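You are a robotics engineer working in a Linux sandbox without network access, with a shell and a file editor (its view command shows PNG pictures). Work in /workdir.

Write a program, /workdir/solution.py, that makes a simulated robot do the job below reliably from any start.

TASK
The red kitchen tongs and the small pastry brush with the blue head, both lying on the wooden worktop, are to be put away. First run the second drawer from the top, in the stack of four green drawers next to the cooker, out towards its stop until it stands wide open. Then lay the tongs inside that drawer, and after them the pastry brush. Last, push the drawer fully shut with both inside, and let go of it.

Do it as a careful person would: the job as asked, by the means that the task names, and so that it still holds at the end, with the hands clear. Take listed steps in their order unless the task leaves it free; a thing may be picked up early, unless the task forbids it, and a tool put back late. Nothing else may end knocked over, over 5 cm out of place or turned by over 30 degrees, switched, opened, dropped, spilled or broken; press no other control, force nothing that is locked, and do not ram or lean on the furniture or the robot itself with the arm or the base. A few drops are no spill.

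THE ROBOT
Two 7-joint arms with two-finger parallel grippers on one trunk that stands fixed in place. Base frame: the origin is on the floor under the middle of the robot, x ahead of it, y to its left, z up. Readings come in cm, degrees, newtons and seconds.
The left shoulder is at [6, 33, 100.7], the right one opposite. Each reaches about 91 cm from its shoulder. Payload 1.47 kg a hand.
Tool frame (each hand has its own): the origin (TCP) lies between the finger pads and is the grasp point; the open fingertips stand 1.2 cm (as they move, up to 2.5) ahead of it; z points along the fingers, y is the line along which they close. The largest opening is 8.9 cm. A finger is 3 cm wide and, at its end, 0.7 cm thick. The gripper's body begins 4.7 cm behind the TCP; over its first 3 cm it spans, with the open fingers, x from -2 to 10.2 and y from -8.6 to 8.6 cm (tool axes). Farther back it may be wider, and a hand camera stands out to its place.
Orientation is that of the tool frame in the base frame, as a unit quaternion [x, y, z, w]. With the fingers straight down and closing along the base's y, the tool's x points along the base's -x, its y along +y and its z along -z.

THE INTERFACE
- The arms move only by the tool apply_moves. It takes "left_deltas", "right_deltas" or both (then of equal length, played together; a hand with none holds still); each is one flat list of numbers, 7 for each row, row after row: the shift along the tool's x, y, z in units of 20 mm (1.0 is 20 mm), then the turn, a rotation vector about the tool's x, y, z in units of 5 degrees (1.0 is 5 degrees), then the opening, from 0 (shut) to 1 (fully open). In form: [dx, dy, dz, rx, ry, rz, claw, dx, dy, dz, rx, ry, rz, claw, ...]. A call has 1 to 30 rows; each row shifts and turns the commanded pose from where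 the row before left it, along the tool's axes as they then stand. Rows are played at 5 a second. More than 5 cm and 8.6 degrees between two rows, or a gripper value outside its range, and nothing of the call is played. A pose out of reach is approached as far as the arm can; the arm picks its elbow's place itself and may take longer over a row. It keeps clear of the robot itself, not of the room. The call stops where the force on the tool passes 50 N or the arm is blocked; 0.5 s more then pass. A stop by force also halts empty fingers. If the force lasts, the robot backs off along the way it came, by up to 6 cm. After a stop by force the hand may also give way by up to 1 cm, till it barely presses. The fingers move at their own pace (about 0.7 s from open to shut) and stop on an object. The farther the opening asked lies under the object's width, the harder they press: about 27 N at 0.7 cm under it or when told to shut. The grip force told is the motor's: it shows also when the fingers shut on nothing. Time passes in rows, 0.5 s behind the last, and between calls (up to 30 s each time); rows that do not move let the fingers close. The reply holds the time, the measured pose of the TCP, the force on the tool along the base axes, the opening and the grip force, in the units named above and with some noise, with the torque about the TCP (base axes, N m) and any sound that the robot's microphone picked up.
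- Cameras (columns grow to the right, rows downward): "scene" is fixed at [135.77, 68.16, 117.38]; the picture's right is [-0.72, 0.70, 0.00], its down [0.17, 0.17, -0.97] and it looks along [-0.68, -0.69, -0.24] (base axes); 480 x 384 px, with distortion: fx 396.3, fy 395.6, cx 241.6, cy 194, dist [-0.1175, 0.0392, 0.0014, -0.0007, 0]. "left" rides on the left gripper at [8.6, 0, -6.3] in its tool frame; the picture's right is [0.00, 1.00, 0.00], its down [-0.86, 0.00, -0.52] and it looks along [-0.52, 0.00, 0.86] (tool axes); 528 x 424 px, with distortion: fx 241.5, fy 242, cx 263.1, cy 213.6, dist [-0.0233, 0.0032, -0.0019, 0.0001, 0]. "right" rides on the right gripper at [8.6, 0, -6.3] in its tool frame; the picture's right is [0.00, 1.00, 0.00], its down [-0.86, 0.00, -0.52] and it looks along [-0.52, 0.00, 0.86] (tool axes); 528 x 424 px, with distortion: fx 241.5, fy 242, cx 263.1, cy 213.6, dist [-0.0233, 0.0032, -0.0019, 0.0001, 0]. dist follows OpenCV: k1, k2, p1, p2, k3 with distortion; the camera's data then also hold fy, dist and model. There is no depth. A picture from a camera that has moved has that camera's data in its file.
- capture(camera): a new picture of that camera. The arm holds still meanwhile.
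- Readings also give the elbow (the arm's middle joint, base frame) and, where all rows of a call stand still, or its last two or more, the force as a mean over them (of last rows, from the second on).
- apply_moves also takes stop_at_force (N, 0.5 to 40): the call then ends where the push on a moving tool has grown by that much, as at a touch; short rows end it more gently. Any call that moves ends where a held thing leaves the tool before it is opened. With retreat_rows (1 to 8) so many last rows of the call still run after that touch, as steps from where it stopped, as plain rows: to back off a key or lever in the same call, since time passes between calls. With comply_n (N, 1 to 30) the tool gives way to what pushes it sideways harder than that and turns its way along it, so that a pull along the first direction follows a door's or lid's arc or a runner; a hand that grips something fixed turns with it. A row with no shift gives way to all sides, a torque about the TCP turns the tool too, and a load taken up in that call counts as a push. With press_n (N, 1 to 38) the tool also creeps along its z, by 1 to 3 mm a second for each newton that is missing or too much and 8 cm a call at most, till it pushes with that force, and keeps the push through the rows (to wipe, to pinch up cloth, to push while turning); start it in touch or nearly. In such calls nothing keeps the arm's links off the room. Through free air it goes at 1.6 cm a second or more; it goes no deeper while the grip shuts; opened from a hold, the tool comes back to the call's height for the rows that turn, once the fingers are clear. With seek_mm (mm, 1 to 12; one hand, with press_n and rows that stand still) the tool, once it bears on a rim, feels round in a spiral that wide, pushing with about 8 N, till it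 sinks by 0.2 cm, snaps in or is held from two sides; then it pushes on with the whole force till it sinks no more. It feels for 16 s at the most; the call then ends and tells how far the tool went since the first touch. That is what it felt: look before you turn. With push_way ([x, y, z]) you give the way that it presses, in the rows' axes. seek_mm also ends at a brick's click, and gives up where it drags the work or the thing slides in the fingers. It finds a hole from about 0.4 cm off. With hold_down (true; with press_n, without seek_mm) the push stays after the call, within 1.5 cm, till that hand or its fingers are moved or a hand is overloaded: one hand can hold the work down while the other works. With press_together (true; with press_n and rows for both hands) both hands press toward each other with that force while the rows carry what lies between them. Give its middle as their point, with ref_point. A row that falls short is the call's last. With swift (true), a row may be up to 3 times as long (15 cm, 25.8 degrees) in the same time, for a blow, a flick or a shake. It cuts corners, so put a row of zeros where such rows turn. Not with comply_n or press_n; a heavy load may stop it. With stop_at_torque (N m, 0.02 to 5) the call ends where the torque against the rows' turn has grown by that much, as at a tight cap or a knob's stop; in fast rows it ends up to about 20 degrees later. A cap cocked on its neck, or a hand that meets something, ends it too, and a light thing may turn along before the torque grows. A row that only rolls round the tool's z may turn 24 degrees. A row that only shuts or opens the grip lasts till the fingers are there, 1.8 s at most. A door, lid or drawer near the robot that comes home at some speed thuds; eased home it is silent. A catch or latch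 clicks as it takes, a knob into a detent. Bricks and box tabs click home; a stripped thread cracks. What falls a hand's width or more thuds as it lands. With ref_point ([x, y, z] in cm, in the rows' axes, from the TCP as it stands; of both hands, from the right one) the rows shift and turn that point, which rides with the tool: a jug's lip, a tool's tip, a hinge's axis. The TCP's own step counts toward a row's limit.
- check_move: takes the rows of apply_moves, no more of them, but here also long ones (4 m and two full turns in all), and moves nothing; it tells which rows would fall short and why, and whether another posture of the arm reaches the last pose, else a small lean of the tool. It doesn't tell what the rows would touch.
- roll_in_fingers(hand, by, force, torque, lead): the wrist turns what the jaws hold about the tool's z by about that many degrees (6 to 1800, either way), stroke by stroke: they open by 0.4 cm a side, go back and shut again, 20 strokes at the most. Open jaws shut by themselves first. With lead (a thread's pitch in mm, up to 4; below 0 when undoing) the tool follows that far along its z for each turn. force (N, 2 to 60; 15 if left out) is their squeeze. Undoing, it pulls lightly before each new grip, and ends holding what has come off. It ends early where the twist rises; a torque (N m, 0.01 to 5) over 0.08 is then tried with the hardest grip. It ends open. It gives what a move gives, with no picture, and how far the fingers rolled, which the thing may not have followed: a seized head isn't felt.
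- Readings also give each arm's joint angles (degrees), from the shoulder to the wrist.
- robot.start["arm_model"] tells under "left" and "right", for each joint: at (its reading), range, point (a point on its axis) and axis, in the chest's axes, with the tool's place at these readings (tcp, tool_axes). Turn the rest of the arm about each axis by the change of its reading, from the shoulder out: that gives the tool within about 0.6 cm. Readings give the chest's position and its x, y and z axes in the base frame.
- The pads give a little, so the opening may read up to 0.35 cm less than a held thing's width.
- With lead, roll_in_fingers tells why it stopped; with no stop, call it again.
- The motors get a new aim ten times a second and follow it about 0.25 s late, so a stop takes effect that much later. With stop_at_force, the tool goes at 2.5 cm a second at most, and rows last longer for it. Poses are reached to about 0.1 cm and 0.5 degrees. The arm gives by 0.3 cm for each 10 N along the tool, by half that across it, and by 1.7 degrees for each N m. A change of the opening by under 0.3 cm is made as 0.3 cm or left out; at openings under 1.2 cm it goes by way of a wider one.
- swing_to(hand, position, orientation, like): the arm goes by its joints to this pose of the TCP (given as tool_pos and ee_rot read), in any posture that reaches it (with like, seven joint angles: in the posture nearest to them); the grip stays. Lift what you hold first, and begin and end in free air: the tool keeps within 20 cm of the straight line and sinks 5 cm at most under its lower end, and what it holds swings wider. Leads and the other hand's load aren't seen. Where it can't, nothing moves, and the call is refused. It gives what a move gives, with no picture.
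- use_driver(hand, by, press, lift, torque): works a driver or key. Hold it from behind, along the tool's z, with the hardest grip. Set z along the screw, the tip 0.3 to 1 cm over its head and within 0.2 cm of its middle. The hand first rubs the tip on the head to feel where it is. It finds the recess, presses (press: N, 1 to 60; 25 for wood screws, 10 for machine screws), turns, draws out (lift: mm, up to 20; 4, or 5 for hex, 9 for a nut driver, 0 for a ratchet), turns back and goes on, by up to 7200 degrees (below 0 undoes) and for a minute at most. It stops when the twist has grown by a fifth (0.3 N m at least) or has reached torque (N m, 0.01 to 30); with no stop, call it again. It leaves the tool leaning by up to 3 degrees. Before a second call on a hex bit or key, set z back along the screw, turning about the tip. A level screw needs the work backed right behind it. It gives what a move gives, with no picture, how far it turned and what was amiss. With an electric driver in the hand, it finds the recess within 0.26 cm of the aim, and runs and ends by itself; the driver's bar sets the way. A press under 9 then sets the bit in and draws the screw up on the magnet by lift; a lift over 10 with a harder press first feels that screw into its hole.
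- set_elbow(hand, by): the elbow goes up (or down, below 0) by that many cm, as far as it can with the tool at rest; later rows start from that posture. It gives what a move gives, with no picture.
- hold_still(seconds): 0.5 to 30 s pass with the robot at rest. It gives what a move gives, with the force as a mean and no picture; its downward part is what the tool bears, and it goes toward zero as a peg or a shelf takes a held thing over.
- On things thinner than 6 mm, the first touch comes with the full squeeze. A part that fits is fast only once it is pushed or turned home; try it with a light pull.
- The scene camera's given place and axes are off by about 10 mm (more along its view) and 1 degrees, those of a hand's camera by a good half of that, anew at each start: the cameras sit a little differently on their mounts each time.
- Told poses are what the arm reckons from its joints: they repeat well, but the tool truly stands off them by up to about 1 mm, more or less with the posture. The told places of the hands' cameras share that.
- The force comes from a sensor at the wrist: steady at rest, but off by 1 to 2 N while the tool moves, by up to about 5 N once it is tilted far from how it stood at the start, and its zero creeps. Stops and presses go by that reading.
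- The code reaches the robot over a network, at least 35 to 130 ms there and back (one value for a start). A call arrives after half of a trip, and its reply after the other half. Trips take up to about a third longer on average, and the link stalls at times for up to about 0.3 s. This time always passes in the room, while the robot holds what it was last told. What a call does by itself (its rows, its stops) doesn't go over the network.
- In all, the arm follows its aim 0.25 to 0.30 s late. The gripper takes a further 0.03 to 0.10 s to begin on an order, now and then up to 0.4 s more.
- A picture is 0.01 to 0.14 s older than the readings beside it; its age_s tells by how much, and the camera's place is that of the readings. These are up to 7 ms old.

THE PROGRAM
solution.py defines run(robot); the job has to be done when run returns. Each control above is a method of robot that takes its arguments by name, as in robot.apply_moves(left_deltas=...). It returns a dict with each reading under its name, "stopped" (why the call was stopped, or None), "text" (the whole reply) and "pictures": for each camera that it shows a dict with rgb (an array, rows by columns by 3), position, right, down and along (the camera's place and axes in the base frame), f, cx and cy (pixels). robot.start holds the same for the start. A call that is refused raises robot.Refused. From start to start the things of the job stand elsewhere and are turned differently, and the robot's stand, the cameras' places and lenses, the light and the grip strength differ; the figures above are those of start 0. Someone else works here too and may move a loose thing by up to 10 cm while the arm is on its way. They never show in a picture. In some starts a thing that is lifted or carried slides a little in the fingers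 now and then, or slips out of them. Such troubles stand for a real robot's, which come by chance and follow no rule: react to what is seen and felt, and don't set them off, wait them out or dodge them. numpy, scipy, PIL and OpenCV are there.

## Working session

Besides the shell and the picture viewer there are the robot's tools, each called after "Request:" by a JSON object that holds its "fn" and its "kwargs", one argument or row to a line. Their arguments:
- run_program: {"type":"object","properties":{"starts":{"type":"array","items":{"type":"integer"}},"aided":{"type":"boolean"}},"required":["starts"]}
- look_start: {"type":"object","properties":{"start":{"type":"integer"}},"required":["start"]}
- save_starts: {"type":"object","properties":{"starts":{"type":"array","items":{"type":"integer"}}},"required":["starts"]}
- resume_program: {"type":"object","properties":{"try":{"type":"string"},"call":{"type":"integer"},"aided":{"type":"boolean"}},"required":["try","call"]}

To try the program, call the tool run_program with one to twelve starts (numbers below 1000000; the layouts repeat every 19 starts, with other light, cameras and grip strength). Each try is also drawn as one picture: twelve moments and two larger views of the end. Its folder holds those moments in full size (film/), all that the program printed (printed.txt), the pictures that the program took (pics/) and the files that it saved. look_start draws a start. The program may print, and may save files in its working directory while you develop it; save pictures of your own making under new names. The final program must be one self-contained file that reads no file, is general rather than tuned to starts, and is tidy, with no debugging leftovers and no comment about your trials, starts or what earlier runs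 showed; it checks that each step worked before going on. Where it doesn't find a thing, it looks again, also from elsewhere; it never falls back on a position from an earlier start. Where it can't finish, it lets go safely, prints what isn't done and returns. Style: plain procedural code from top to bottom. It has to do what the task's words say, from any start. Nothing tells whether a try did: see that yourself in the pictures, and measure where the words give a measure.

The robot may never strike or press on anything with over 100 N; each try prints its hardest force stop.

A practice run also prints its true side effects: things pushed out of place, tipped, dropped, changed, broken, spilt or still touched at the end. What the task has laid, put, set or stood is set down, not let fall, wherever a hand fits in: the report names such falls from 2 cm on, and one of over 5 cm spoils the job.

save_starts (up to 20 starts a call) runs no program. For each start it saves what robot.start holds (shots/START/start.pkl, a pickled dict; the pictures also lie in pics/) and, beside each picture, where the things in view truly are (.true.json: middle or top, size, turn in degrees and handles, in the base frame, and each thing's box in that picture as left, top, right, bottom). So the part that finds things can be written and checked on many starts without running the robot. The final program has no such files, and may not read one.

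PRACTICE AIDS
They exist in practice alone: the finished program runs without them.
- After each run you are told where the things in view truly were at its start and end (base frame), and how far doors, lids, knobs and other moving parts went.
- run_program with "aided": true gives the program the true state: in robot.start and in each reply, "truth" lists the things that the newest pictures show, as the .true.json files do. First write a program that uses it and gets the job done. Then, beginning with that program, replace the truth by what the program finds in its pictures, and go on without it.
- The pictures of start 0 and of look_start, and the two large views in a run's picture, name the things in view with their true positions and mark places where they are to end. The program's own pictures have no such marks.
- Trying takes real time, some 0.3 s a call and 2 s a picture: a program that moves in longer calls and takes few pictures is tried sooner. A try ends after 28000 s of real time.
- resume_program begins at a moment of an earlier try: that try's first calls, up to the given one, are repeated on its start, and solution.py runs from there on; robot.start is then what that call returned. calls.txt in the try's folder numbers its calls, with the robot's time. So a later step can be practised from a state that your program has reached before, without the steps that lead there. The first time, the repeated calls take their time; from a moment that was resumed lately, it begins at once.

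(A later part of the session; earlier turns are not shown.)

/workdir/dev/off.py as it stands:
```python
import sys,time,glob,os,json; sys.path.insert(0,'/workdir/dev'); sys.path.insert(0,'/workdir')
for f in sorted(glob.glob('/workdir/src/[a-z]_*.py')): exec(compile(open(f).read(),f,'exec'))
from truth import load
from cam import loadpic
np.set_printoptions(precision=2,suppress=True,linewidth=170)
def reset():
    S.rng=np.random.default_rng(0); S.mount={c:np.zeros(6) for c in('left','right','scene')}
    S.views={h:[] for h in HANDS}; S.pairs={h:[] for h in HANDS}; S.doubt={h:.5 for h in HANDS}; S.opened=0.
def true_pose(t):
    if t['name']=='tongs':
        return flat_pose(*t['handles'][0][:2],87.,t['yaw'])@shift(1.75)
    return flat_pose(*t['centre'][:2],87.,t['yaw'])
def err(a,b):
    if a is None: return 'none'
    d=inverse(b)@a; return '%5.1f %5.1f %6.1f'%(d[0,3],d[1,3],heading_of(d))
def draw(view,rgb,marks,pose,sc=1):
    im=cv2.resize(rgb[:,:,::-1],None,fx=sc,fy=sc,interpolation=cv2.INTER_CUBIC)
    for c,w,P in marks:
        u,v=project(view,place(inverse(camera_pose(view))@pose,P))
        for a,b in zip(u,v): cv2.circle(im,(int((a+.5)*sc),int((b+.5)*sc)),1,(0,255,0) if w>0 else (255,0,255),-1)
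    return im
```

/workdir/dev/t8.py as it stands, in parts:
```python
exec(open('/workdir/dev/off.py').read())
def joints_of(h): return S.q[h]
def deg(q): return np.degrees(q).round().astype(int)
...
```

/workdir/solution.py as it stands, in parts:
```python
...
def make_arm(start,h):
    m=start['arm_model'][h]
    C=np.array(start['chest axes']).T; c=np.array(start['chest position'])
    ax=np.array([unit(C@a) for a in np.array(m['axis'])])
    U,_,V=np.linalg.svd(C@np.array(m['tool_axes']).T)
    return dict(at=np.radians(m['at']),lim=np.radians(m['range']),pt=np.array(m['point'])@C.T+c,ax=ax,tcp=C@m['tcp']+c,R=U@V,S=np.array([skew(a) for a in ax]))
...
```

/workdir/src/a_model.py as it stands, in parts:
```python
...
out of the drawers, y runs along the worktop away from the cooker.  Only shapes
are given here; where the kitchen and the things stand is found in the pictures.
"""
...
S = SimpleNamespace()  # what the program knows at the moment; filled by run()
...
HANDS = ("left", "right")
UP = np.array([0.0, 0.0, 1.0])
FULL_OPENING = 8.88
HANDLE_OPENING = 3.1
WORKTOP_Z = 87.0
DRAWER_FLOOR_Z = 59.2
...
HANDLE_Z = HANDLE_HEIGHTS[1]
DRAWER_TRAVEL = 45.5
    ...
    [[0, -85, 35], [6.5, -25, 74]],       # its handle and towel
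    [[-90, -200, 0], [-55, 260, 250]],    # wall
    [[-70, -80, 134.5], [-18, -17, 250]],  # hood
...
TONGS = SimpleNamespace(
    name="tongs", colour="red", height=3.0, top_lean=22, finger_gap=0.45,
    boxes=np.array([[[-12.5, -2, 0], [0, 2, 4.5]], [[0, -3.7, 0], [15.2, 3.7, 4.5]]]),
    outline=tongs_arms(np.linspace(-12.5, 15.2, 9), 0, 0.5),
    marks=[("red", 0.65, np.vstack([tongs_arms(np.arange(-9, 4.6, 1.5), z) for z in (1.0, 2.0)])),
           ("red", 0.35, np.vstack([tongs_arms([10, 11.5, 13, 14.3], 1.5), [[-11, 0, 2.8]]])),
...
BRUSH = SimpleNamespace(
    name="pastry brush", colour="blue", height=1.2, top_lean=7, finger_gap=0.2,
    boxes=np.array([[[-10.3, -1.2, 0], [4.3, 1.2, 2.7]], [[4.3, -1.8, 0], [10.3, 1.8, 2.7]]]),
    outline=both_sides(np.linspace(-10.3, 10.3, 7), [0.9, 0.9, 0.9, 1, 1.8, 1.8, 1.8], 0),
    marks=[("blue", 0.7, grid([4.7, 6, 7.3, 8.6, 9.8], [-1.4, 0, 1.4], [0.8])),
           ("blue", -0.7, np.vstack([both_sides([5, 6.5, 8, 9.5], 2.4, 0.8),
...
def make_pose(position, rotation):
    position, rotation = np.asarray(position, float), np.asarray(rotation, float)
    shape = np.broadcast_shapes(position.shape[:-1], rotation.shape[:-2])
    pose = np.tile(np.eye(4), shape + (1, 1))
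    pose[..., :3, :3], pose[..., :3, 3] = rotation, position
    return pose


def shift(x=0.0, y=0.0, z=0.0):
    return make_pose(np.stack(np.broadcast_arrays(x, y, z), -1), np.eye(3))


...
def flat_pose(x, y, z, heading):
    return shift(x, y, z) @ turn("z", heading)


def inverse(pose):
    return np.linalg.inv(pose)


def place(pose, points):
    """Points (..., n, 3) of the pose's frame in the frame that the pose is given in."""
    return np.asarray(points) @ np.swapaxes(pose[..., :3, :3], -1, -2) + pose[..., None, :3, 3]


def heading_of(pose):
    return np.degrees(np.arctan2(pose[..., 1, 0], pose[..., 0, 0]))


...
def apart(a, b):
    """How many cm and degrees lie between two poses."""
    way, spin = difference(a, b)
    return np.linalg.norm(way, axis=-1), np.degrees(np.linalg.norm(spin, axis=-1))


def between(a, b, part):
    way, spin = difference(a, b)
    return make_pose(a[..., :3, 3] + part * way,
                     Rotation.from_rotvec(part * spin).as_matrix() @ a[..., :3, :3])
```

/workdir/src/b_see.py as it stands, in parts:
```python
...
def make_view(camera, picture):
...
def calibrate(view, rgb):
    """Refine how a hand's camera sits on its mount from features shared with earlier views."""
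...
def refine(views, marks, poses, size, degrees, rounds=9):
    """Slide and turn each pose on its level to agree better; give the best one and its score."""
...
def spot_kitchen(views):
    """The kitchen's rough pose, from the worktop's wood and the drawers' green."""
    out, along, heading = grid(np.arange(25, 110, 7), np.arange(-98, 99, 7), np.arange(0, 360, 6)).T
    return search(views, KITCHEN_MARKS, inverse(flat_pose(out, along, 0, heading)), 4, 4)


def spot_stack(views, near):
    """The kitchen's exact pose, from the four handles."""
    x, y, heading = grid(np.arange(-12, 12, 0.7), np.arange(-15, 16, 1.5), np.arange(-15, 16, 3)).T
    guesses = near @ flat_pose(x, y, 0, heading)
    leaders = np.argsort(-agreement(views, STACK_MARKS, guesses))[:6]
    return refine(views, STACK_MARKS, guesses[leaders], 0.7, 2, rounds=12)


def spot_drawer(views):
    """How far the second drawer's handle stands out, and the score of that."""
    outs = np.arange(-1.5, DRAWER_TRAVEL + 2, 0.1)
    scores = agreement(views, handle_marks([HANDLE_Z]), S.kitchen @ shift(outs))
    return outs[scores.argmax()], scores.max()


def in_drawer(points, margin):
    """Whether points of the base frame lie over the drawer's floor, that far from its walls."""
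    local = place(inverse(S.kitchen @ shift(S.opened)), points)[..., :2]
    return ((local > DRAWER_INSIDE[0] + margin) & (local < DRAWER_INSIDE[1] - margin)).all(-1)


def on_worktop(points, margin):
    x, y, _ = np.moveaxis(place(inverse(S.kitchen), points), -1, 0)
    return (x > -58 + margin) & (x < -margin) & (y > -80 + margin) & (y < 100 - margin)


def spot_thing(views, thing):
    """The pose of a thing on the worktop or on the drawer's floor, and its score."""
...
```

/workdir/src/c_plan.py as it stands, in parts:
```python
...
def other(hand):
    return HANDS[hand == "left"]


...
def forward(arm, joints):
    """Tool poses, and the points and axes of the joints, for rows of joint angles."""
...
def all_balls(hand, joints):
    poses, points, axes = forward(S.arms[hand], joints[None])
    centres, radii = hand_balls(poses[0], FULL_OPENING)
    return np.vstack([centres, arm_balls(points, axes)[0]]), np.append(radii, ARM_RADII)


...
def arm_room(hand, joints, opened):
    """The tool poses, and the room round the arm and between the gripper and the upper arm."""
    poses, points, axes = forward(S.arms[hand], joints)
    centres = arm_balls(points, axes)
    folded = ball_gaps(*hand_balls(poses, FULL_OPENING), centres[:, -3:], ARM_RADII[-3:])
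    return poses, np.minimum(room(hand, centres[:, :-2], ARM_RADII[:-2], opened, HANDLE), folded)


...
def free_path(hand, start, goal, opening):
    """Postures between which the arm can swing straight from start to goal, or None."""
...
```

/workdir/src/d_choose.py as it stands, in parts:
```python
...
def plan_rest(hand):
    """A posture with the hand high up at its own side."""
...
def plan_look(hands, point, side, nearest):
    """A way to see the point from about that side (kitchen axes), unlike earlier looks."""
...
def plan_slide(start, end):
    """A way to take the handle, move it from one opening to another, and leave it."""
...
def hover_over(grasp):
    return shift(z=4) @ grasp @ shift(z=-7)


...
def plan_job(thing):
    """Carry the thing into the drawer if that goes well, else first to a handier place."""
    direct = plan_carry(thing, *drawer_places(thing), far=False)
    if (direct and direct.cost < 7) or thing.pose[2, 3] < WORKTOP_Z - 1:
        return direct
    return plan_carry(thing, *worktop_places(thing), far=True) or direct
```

View /workdir/v.jpg

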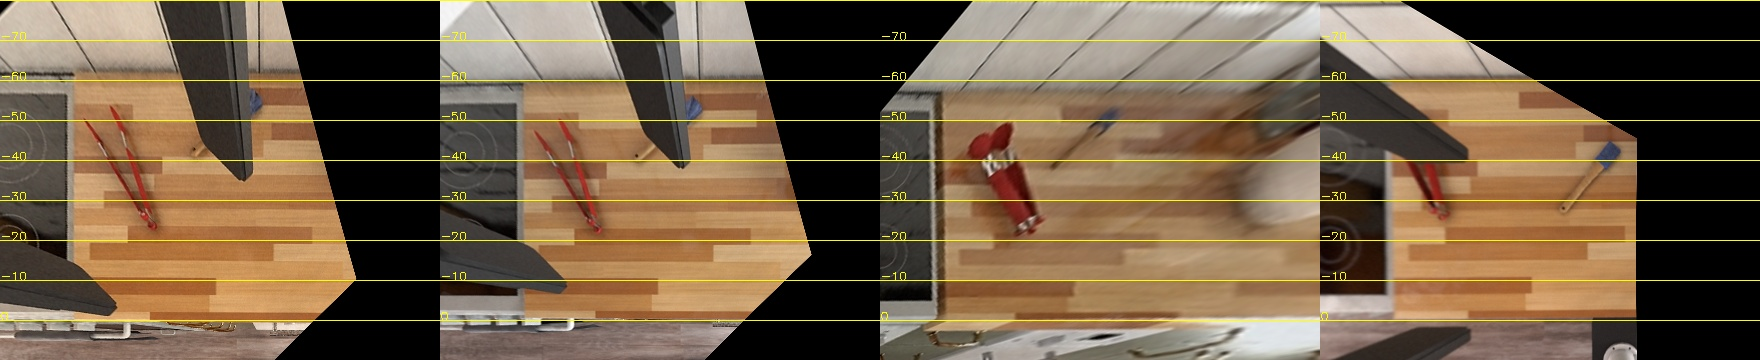

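```bash
cd /workdir && sed -i 's/\[\[-90, -200, 0\], \[-55, 260, 250\]\]/[[-90, -200, 0], [-59, 260, 250]]/' src/a_model.py && sed -i 's/(x > -58 + margin)/(x > -60 + margin)/' src/b_see.py && cat > src/e_move.py <<'E'


# ---------------------------------------------------------------- moving

class Failure(Exception):
    """A step that could not be done."""


def tool_of(hand):
    return make_pose(S.now[hand + "_tool_pos"], Rotation.from_quat(S.now[hand + "_ee_rot"]).as_matrix())


def joints_of(hand):
    return np.radians(S.now[hand + "_joint angles"])


def force_on(hand):
    return np.array(S.now[hand + "_contact_force"], float)


def width_of(hand):
    return S.now[hand + "_grip_width"]


def play(hand, rows, **options):
    """Play rows of one hand; False if they were stopped."""
    claw = S.opening[hand] / FULL_OPENING
    for first in range(0, len(rows), 30):
        deltas = [float(value) for row in rows[first:first + 30] for value in (*row, claw)]
        S.now = S.robot.apply_moves(**{hand + "_deltas": deltas}, **options)
        trace(hand, "play")  # DEV
        if S.now["stopped"]:
            return False
    return True


def move(hand, goals, guard=12.0, step=2.5):
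    """Go straight through the poses, but stop at a push of guard newtons; False if stopped."""
    rows, pose = [], S.aim[hand]
    for goal in goals:
        cm, degrees = apart(pose, goal)
        count = int(max(cm / step, degrees / 4)) + 1
        for following in [between(pose, goal, part / count) for part in range(1, count + 1)]:
            row = inverse(pose) @ following
            spin = Rotation.from_matrix(row[:3, :3]).as_rotvec(degrees=True)
            rows.append([*row[:3, 3] / 2, *spin / 5])
            pose = following
    finished = play(hand, rows, stop_at_force=guard)
    S.aim[hand] = pose if finished else tool_of(hand)
    return finished


def set_opening(hand, opening):
    if opening != S.opening[hand]:
        S.opening[hand] = opening
        play(hand, [np.zeros(6)])


def swing(hand, joints):
    """Go by the joints to a posture close by; False if stopped."""
    pose = forward(S.arms[hand], joints[None])[0][0]
    try:
        S.now = S.robot.swing_to(
            hand=hand, position=pose[:3, 3].tolist(), like=np.degrees(joints).tolist(),
            orientation=Rotation.from_matrix(pose[:3, :3]).as_quat().tolist())
    except S.robot.Refused as refusal:
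        print("   refused:", refusal)  # DEV
        return move(hand, [pose])
    trace(hand, "swing", joints)  # DEV
    S.aim[hand] = tool_of(hand) if S.now["stopped"] else pose
    return not S.now["stopped"]


def travel(hand, goal):
    """Bring an empty hand through free air to a posture, with the other arm out of the way."""
    if S.busy == other(hand):
        rest(other(hand))
    S.busy = hand
    for _ in range(4):
        corners = free_path(hand, joints_of(hand), goal, width_of(hand))
        if corners is None:
            move(hand, [S.aim[hand] @ shift(z=-4)])
            continue
        stops = [a + (b - a) * part for a, b in zip(corners, corners[1:])
                 for part in np.linspace(0, 1, int(abs(b - a)[:6].max() / 0.7) + 2)[1:]]
        if all(swing(hand, joints) for joints in stops) and abs(joints_of(hand) - goal).max() < 0.3:
            return
    raise Failure(f"the {hand} arm found no free way")


def rest(hand):
    if hand not in S.rests:
        way = plan_rest(hand)
        S.rests[hand] = way.track[0] if way else joints_of(hand)
    travel(hand, S.rests[hand])
    set_opening(hand, FULL_OPENING)
    S.parked[hand], S.busy = all_balls(hand, joints_of(hand)), None


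def take_view(camera, picture=None):
    picture = picture or S.robot.capture(camera=camera)["pictures"][camera]
    view = make_view(camera, picture)
    if camera in HANDS and S.doubt[camera] > 0.09 and len(S.views[camera]) < 10:
        calibrate(view, picture["rgb"])
    return view


def look_at(point, side, nearest, hands=HANDS):
    """A view of the point from a hand's camera."""
    way = plan_look(hands, point, side, nearest) or plan_look(HANDS, point, side, nearest + 25)
    if way is None:
        raise Failure("no camera can be brought to look there")
    travel(way.hand, way.track[0])
    set_opening(way.hand, FULL_OPENING)
    S.looks[way.hand].append(way.route[0])
    return take_view(way.hand)
E
cat > src/f_job.py <<'E'


# ---------------------------------------------------------------- the job

def begin(robot):
    S.robot, S.now, S.rng = robot, robot.start, np.random.default_rng(1)
    S.arms = {hand: make_arm(robot.start, hand) for hand in HANDS}
    S.aim = {hand: tool_of(hand) for hand in HANDS}
    S.parked = {hand: all_balls(hand, joints_of(hand)) for hand in HANDS}
    S.opening = dict.fromkeys(HANDS, FULL_OPENING)
    S.doubt = dict.fromkeys(HANDS, 0.5)  # about how the cameras sit, in cm or degrees
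    S.mount = {camera: np.zeros(6) for camera in ("scene", *HANDS)}
    S.views, S.pairs, S.looks = ({hand: [] for hand in HANDS} for _ in range(3))
    S.rests, S.busy = {}, None
    S.vague = 8.0  # how far the furniture may stand from where it is thought to be
    S.opened = 0.0
    TONGS.pose = BRUSH.pose = None


def find_kitchen():
    """Find the kitchen roughly from afar, then exactly from the handles of the drawers."""
    views = [take_view(camera, picture) for camera, picture in S.robot.start["pictures"].items()]
    S.kitchen = spot_kitchen(views)[0]
    report_kitchen("start")  # DEV
    for hand in HANDS:
        rest(hand)
    views += [take_view(camera) for camera in ("scene", *HANDS)]
    close = []
    for _ in range(9):
        if not close:
            S.kitchen = spot_kitchen(views)[0]
            report_kitchen("rough")  # DEV
        stack = place(S.kitchen, [[0, 0, 60]])[0]
        view = look_at(stack, [1, 0, 1], 32 if close else 45, [S.busy] if close else HANDS)
        views.append(view)
        pose, score = spot_stack(close + [view], S.kitchen)
        if score > 0.85:
            close.append(view)
            S.kitchen, S.vague = pose, 2.0
        report_kitchen(f"stack {score:.2f} doubt {S.doubt[view.camera]:.2f}")  # DEV
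        if len(close) >= 5 or (len(close) >= 3 and S.doubt[view.camera] < 0.15):
            break
    if len(close) < 2:
        raise Failure("the stack of green drawers was not found")
    S.vague = 0.0
    for thing in (TONGS, BRUSH):
        thing.pose, score = spot_thing(views[:6], thing)
        report_thing(thing, thing.pose, score, "guess")  # DEV


def see_drawer():
    """Look how far the drawer stands open, from elsewhere if the view at hand doesn't tell."""
    for attempt in range(4):
        handle = place(S.kitchen, [[S.opened, 0, HANDLE_Z]])[0]
        view = look_at(handle, [1, 0, 2], 25 + 8 * attempt) if attempt else take_view(S.busy)
        opened, score = spot_drawer([view])
        print(f"   drawer seen at {opened:.1f} score {score:.2f}, felt {S.opened:.1f}")  # DEV
        if score > 0.6 or (score > 0.35 and abs(opened - S.opened) < 0.7):
            S.opened = max(opened, 0.0)
            return
    raise Failure("the drawer's handle was not found")


def slide(hand, route):
    """Move the gripped handle along the route, giving way to the sides, up to the drawer's stop."""
    out = S.kitchen[:3, 0]
    length = (route[-1] - route[0])[:3, 3] @ out
    forwards, before, unloaded = np.sign(length) * out, S.opened, S.unloaded
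    give, done = np.zeros(3), 0.0
    while done < abs(length) - 0.1:
        left = abs(length) - done
        pulling_free = length > 0 and before + done < 3
        stride = left if left < 4 else min(3 if pulling_free else 7, left - 3)
        goal = shift(*give) @ between(route[0], route[-1], (done + stride) / abs(length))
        guard = 38 if pulling_free else 14 if left < 4 else 25
        finished = move(hand, [goal], guard, 0.2 if left < 4 else 0.5 if pulling_free else 2.5)
        done = done + stride if finished else (tool_of(hand) - route[0])[:3, 3] @ forwards
        push = force_on(hand) - unloaded
        give += 0.02 * (push - out * (push @ out))
        if not holds(hand, 1.2):
            return
        S.opened = before + (tool_of(hand) - route[0])[:3, 3] @ out
        if not finished:
            return


def holds(hand, width):
    return 0.5 * width < width_of(hand) < width + 1.0


def work_drawer(way):
    """Take the handle, move the drawer as planned, let go and see where it stands."""
    hand, route = way.hand, way.route
    travel(hand, way.track[0])
    set_opening(hand, HANDLE_OPENING)
    if move(hand, [route[1]], 6, 0.4):
        S.unloaded = force_on(hand)
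        set_opening(hand, 0.0)
        if holds(hand, 1.2):
            slide(hand, route[1:-1])
        move(hand, [shift(*0.02 * (force_on(hand) - S.unloaded)) @ S.aim[hand]], 20)
        set_opening(hand, HANDLE_OPENING)
    move(hand, [S.aim[hand] @ shift(z=-5)])
    see_drawer()


def open_drawer():
    for _ in range(4):
        ways = (plan_slide(S.opened, DRAWER_TRAVEL + beyond) for beyond in (0.8, -1, -2.5, -4, -6))
        way = next(filter(None, ways), None)
        if way is None:
            break
        work_drawer(way)
        if S.opened > DRAWER_TRAVEL - 7:
            return
    raise Failure("the drawer did not come out far enough")


def shut_drawer():
    TONGS.pose = BRUSH.pose = None
    for _ in range(4):
        way = plan_slide(S.opened, -1.0) or plan_slide(S.opened, S.opened / 2)
        if way is None:
            break
        work_drawer(way)
        if S.opened < 0.5:
            return
    raise Failure("the drawer did not go fully home")


def find_thing(thing, hands=HANDS):
    """Look where the thing was last seen, and then all over the worktop and the drawer."""
    spots = list(place(S.kitchen, [[-22, 12, 87], [20, 0, 60], [-25, -15, 87], [-22, 40, 87]] * 2))
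    likely = thing.pose
    for _ in range(12):
        spot = spots.pop(0) if likely is None else likely[:3, 3]
        view = look_at(spot, UP, 42 if likely is None else 28, hands)
        pose, score = spot_thing([view], thing)
        report_thing(thing, pose, score, "find")  # DEV
        if score > 0.6 and np.linalg.norm(pose[:3, 3] - spot) < 13:
            thing.pose = pose
            return
        fresh = score > 0.3 and (likely is None or apart(pose, likely)[0] > 5)
        likely = pose if fresh else None
        if not spots:
            break
    raise Failure(f"the {thing.name} could not be found")


def lies_as_planned(job, thing):
    """Look again from where the hand is; correct the thing's pose and tell if the plan holds."""
    views = [take_view(job.hand)]
    pose, score = refine(views, thing.marks, thing.pose[None], 0.5, 2)
    rival, rival_score = spot_thing(views, thing)
    report_thing(thing, pose, score, "near")  # DEV
    report_thing(thing, rival, rival_score, "rival")  # DEV
    if rival_score > score + 0.15 or score < 0.3:
        thing.pose = rival if rival_score > 0.3 else thing.pose
        return False
    thing.pose = pose
    cm, degrees = apart(job.source @ job.before, pose @ job.before)
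    return cm < 2.0 and degrees < 7


def pick_up(job, thing):
    """Go down on the thing, feel its support and grip it; False if that did not work."""
    hand = job.hand
    travel(hand, job.posture)
    set_opening(hand, job.opening)
    if not lies_as_planned(job, thing):
        return False
    if move(hand, [shift(z=4) @ thing.pose @ job.before], 8) and lies_as_planned(job, thing):
        grasp = thing.pose @ job.before
        if move(hand, [shift(z=3.5) @ grasp, shift(z=1) @ grasp], 5, 0.5):
            move(hand, [shift(z=-job.spare - 0.4) @ grasp], 4, 0.15)
        early = S.aim[hand][2, 3] + job.spare - grasp[2, 3]
        print(f"   touch early by {early:.2f}")  # DEV
        if early < 1.6:
            move(hand, [shift(z=job.spare) @ S.aim[hand]], 20)
            set_opening(hand, 0.0)
            if holds(hand, job.shut):
                return True
            set_opening(hand, job.opening)
    back_off(hand)
    return False


def back_off(hand):
    move(hand, [shift(z=4) @ S.aim[hand], hover_over(S.aim[hand])], 15)


def set_down(hand, goal):
    """Lower the load until its support bears it; tell how far above the goal that was."""
    if move(hand, [shift(z=1.5) @ goal], 7):
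        move(hand, [shift(z=-1.5) @ goal], 5, 0.15)
    return S.aim[hand][2, 3] - goal[2, 3]


def carry(job, thing):
    """Take the gripped thing to its target and let go; back to where it lay if that is blocked."""
    hand, route, taken_at = job.hand, job.route, S.aim[job.hand]
    lifted = shift(z=route[0, 2, 3] - taken_at[2, 3]) @ taken_at
    move(hand, [lifted], 15)
    arrived = holds(hand, job.shut) and move(hand, route[1:-3])
    if arrived and holds(hand, job.shut):
        arrived = set_down(hand, route[-3]) < 2.0
    if not holds(hand, job.shut):
        print("   lost it")  # DEV
        thing.pose = make_pose(S.aim[hand][:3, 3], np.eye(3)) @ flat_pose(0, 0, 0, 0)
        thing.pose[2, 3] = WORKTOP_Z if on_worktop(thing.pose[None, :3, 3], 0)[0] else DRAWER_FLOOR_Z
    elif arrived:
        thing.pose = job.target
    else:
        passed = apart(route[:-2], S.aim[hand])[0].argmin()
        move(hand, [*route[passed - 1:0:-1], lifted] if passed else [lifted], 20)
        set_down(hand, taken_at)
    set_opening(hand, job.opening)
    back_off(hand)


def lies_in_drawer(thing):
    return thing.pose[2, 3] < WORKTOP_Z - 1 and in_drawer(place(thing.pose, thing.outline), -1.0).all()


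def put_away(thing):
    for _ in range(10):
        find_thing(thing)
        if lies_in_drawer(thing):
            return
        job = plan_job(thing)
        if job is None:
            continue
        report_job(job)  # DEV
        if pick_up(job, thing):
            carry(job, thing)
    raise Failure(f"the {thing.name} could not be laid in the drawer")


def let_go():
    """Leave whatever is held on its support and bring the working arm to rest."""
    hand = S.busy
    if hand is not None:
        rest(hand)


def run(robot):
    steps = [("find the drawers", find_kitchen),
             ("open the second drawer", open_drawer),
             ("lay the tongs in it", lambda: put_away(TONGS)),
             ("lay the pastry brush in it", lambda: put_away(BRUSH)),
             ("push the drawer shut", shut_drawer)]
    begin(robot)
    dev_begin()  # DEV
    while steps:
        print("==", steps[0][0], S.now["time_s"])  # DEV
        try:
            steps[0][1]()
        except (Failure, robot.Refused) as trouble:
            print(f"Stopped: {trouble}. Not done:", ", ".join(name for name, _ in steps))
            break
        steps.pop(0)
    try:
        let_go()
    except (Failure, robot.Refused) as trouble:
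        print(f"The arm stays where it is: {trouble}.")
    if not steps:
        print("The tongs and the pastry brush are in the drawer, and the drawer is shut.")
E
cat > dev/devlog.py <<'E'


# ---- development logging (not part of the final program)
np.set_printoptions(precision=1, suppress=True, linewidth=200)
def dev_begin():
    S.K = None; S.true = {}
    real = S.robot.capture
    def note(reply):
        for t in reply.get("truth", []) or []:
            S.true[t["name"]] = t
            if t["name"].startswith("second left") and S.K is None:
                n = np.array(t["axis"], float); n /= np.linalg.norm(n)
                h = np.array(t["handles"][0]) - n * t["now"]
                S.K = flat_pose(h[0], h[1], 0, np.degrees(np.arctan2(n[1], n[0])))
        return reply
    note(S.robot.start)
    class Wrap:
        def __init__(s, r): s.r = r
        def __getattr__(s, k): return getattr(s.r, k)
        def capture(s, **kw): return note(s.r.capture(**kw))
    S.robot = Wrap(S.robot)
def fmt(p): return "[%.1f %.1f %.1f] %.1f" % (*p[:3, 3], heading_of(p))
def trace(hand, what, joints=None):
    k = inverse(S.kitchen) @ tool_of(hand)
    dq = "" if joints is None else " dq %.1f" % np.degrees(abs(joints - joints_of(hand)).max())
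    print(f"      {S.now['time_s']:6.1f} {hand[0]} {what}{dq} K{k[:3,3]} q{np.degrees(joints_of(hand)).round().astype(int)} F{S.kitchen[:3,:3].T @ force_on(hand)} w {width_of(hand)}",
          "room %.1f" % arm_room(hand, joints_of(hand)[None], S.opened)[1][0], (S.now["stopped"] or "")[:150], *[l for l in S.now["text"].splitlines() if "sound" in l.lower() or "short" in l.lower()])
def report_kitchen(tag):
    print("   kitchen", tag, fmt(S.kitchen), "" if S.K is None else "err " + fmt(inverse(S.K) @ S.kitchen))
def report_thing(thing, pose, score, tag):
    t = S.true.get(thing.name); e = ""
    if t and pose is not None:
        p = flat_pose(*t["handles"][0][:2], pose[2, 3], t["yaw"]) @ shift(1.75) if thing is TONGS else flat_pose(*t["centre"][:2], pose[2, 3], t["yaw"])
        e = "err " + fmt(inverse(p) @ pose)
    print(f"   {tag} {thing.name} {score:.2f}", "none" if pose is None else fmt(pose) + " K" + fmt(inverse(S.kitchen) @ pose), e, {h: round(float(S.doubt[h]), 2) for h in HANDS})
def report_job(j):
    g = j.after
    print(f"   job {j.hand} cost {j.cost:.1f} at {g[0,3]+2*g[0,2]:.0f},{g[1,3]+2*g[1,2]:.0f} tilt {np.degrees(np.arccos(-g[2,2])):.0f} roll {np.degrees(np.arcsin(g[2,1])):.0f} skew {apart(j.before, j.after)[1]:.0f} open {j.opening:.1f} spare {j.spare:.2f} ->", fmt(inverse(S.kitchen) @ j.target))
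E
cat > build.sh <<'E'
#!/bin/bash
# build.sh [final]
cd /workdir
if [ "$1" = final ]; then cat src/[a-z]_*.py | grep -v '# DEV$' > solution.py; else cat src/[a-z]_*.py dev/devlog.py > solution.py; fi
python -c "import ast;ast.parse(open('solution.py').read())" && wc -l solution.py
E
chmod +x build.sh; ./build.sh; sed -i 's/^def joints_of(h): return S.q\[h\]/def joints_of(h): return S.q[h]/' dev/t8.py; python dev/t8.py 15 | cut -c1-200
```

```text
1255 solution.py
start 15
  rest left [ 29.  46. 113.] [  28  -50  -29  123  -23  103 -131]  [l 2 0.0s]
  rest right [ 30. -47. 110.] [-58 -41  17 127  11  92 133]  [r 2 0.0s]
  look right 1.9 [25.  1. 98.] [  -3   -8   24  135    7   58 -125] 0.1s  [r 4 0.2s]
  look right 0.7 [23.  2. 85.] [   8   40   37  110  -51   90 -134] 0.0s  [r 2 0.0s]
  look right 1.0 [ 23. -10.  81.] [ 16  15   7 140 -58  18 -18] 0.1s  [r 2 0.0s]
  pull 44 right 4.1 th 49 ph 42 th 49 ph 42 [ 36  67 -10  76 -32  78  18] [ 67  77   7  53 -15 105  46] 0.3s  [r 4 0.1s]
   tongs look 0.8  [r 4 0.1s] right cost 1.7 gx 0,0 tilt 22 roll 3 skew 0 -> [20.  3. 59.] 174 q [  1  43 -17  57   6  60   8] 0.6s [r 2 0.0s]
   pastry brush look 1.3  [r 4 0.2s] NONE 0.2s
  push ('right', '6.6', 'th 68 ph 34', 'th 48 ph 34', ' [r 4 0.1s]') total 3s
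```

Request:
{"fn": "run_program", "kwargs": {
  "starts": [8],
  "aided": true
}}

```text
start 8: the program ran to its end; ended at 332 s after 148 calls; force stops 0; side effects: none; picture: runs/008_start8/film.png
truly, at the start (base frame, cm): second left kitchen unit drawer middle [85.4, -25.3, 61.0], slid to 0.0 (shut 0.0, open 45.5); tongs middle [69.5, -19.5, 88.3], turned -85.0 degrees; pastry brush middle [56.2, -34.0, 87.6], turned -32.0 degrees; dishwasher program dial middle [45.4, -33.1, 75.1], turned to 0.0 degrees (shut 0.0, open 240.0); dishwasher power button middle [53.1, -26.6, 74.5], slid to -0.0 (shut 0.0, open 0.2)
truly, at the end (base frame, cm): second left kitchen unit drawer middle [82.9, -22.8, 61.0], slid to 3.44 (shut 0.0, open 45.5); lemon middle [46.3, -72.4, 94.7], turned 169.0 degrees; clementine middle [43.6, -71.7, 89.8], turned 135.0 degrees; clementine middle [49.2, -72.7, 89.7], turned 136.0 degrees; fruit bowl middle [46.0, -75.7, 90.9], turned 135.0 degrees; pepper middle [46.2, -79.5, 91.2], turned 164.0 degrees; banana middle [53.0, -76.9, 94.2], turned 175.0 degrees; dishwasher program dial middle [45.4, -33.1, 75.1], turned to 0.0 degrees (shut 0.0, open 240.0)
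truly, parts that move: second left kitchen unit drawer slides from 0 (shut) to 455 (open) mm: 0 at the start, 0 to 455 on the way, 34.4 at the end; dishwasher program dial turns from 0 (shut) to 240 (open) degrees: 0 at the start, 0 to 0 on the way, 0 at the end; dishwasher power button slides from 0 (shut) to 2 (open) mm: -0 at the start, -0 to -0 on the way, -0 at the end; dishwasher start button slides from 0 (shut) to 2 (open) mm: -0 at the start, -0 to -0 on the way, -0 at the end; cooker front right knob turns from 180 (shut) to 0 (open) degrees: 180 at the start, 180 to 180 on the way, 180 at the end; cooker back right knob turns from 180 (shut) to 0 (open) degrees: 180 at the start, 180 to 180 on the way, 180 at the end; oven temperature knob turns from 0 (shut) to 260 (open) degrees: -0 at the start, -0 to -0 on the way, -0 at the end; top left kitchen unit drawer slides from 0 (shut) to 455 (open) mm: 0 at the start, 0 to 0 on the way, 0 at the end
[ 36  56  -6  99 141  28 -59] F[ 0.2 -0.2 -0.5] w 3.12 room 14.1 
       294.6 l play K[12.5  0.7 63.1] q[ 35  56  -6  99 141  28 -59] F[-2.7  0.   2.1] w 1.17 room 14.1 
       296.4 l play K[ 9.8  0.7 63.1] q[ 36  59  -5  93 138  24 -55] F[3.3 1.1 5.5] w 1.17 room 13.5 
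       300.3 l play K[ 7.   0.7 63.1] q[ 36  63  -4  85 133  20 -49] F[3.1 0.3 3.9] w 1.17 room 12.8 
       301.1 l play K[ 7.   0.7 63.1] q[ 36  63  -4  85 133  20 -49] F[2.3 0.8 2.1] w 1.17 room 12.8 
       302.4 l play K[ 6.9  0.7 63.1] q[ 36  63  -4  84 132  20 -49] F[ 0.1 -0.  -0.5] w 3.12 room 12.7 
       305.8 l play K[10.4  0.4 66.6] q[ 35  53  -4  97 135  22 -53] F[ 0.2 -0.2 -0.7] w 3.12 room 14.6 
   drawer seen at 6.5 score 0.81, felt 6.2
       308.1 l swing dq 0.3 K[14.1 -4.3 67.3] q[ 38  50 -16 106 134  34 -46] F[ 0.4 -0.2 -0.5] w 3.12 room 15.1 
       309.1 l swing dq 1.3 K[ 20.4 -15.6  66.5] q[ 31  52 -20 107 129  36 -34] F[ 0.5 -0.5 -0.8] w 3.12 room 15.1 
       310.5 l swing dq 1.8 K[10.6 -0.3 66.6] q[ 51  56 -23  99 126  30 -32] F[ 0.4 -0.1 -0.6] w 3.12 room 14.0 
       313.8 l play K[ 7.2  0.1 63. ] q[ 50  66 -22  87 126  28 -28] F[ 0.4 -0.2 -0.1] w 3.12 room 12.2 
       315.0 l play K[ 7.   0.1 63.2] q[ 50  66 -22  87 126  28 -28] F[-1.6 -0.4  2.3] w 1.21 room 12.2 
       319.1 l play K[ 4.1  0.1 63.2] q[ 49  70 -21  79 120  26 -21] F[4.  0.4 4.7] w 1.21 room 11.4 
       319.9 l play K[ 4.1  0.1 63.2] q[ 49  70 -21  79 120  26 -21] F[ 2.5 -0.3  2.9] w 1.21 room 11.4 
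       320.9 l play K[ 4.1  0.1 63.1] q[ 49  70 -21  78 120  26 -21] F[ 0.3 -0.1 -0.4] w 3.17 room 11.3 
       323.6 l play K[ 7.5 -0.3 66.7] q[ 50  60 -22  91 122  28 -26] F[ 0.1 -0.3 -0.3] w 3.17 room 13.4 
   drawer seen at 3.6 score 0.71, felt 3.4
Stopped: the drawer did not go fully home. Not done: push the drawer shut
       325.5 l swing dq 2.1 K[13.2 -1.5 80.3] q[ 32  34 -13 107  82  43 -54] F[0.4 0.3 0.2] w 3.17 room 18.2 
       326.7 l swing dq 1.4 K[21.7 -6.3 91. ] q[ 26  17 -19 114  61  58 -68] F[0.5 0.2 0.1] w 3.17 room 20.7 
       328.0 l swing dq 1.0 K[34.9 -9.  97.8] q[ 20   0 -24 121  41  72 -83] F[0.3 0.3 0.1] w 3.17 room 21.7 
       329.5 l swing dq 0.5 K[ 49.2 -10.1 104.1] q[ 11 -22 -22 127  14  81 -99] F[ 0.6 -0.1  0.2] w 3.17 room 18.0 
       330.8 l swing dq 0.9 K[ 65.7 -10.8 108.5] q[   1  -44  -19  132  -13   91 -115] F[ 0.4 -0.3  0.4] w 3.17 room 13.3 
       332.3 l play K[ 65.6 -10.8 108.5] q[   1  -44  -18  132  -13   91 -115] F[ 0.4 -0.1  0.1] w 8.89 room 13.2
```

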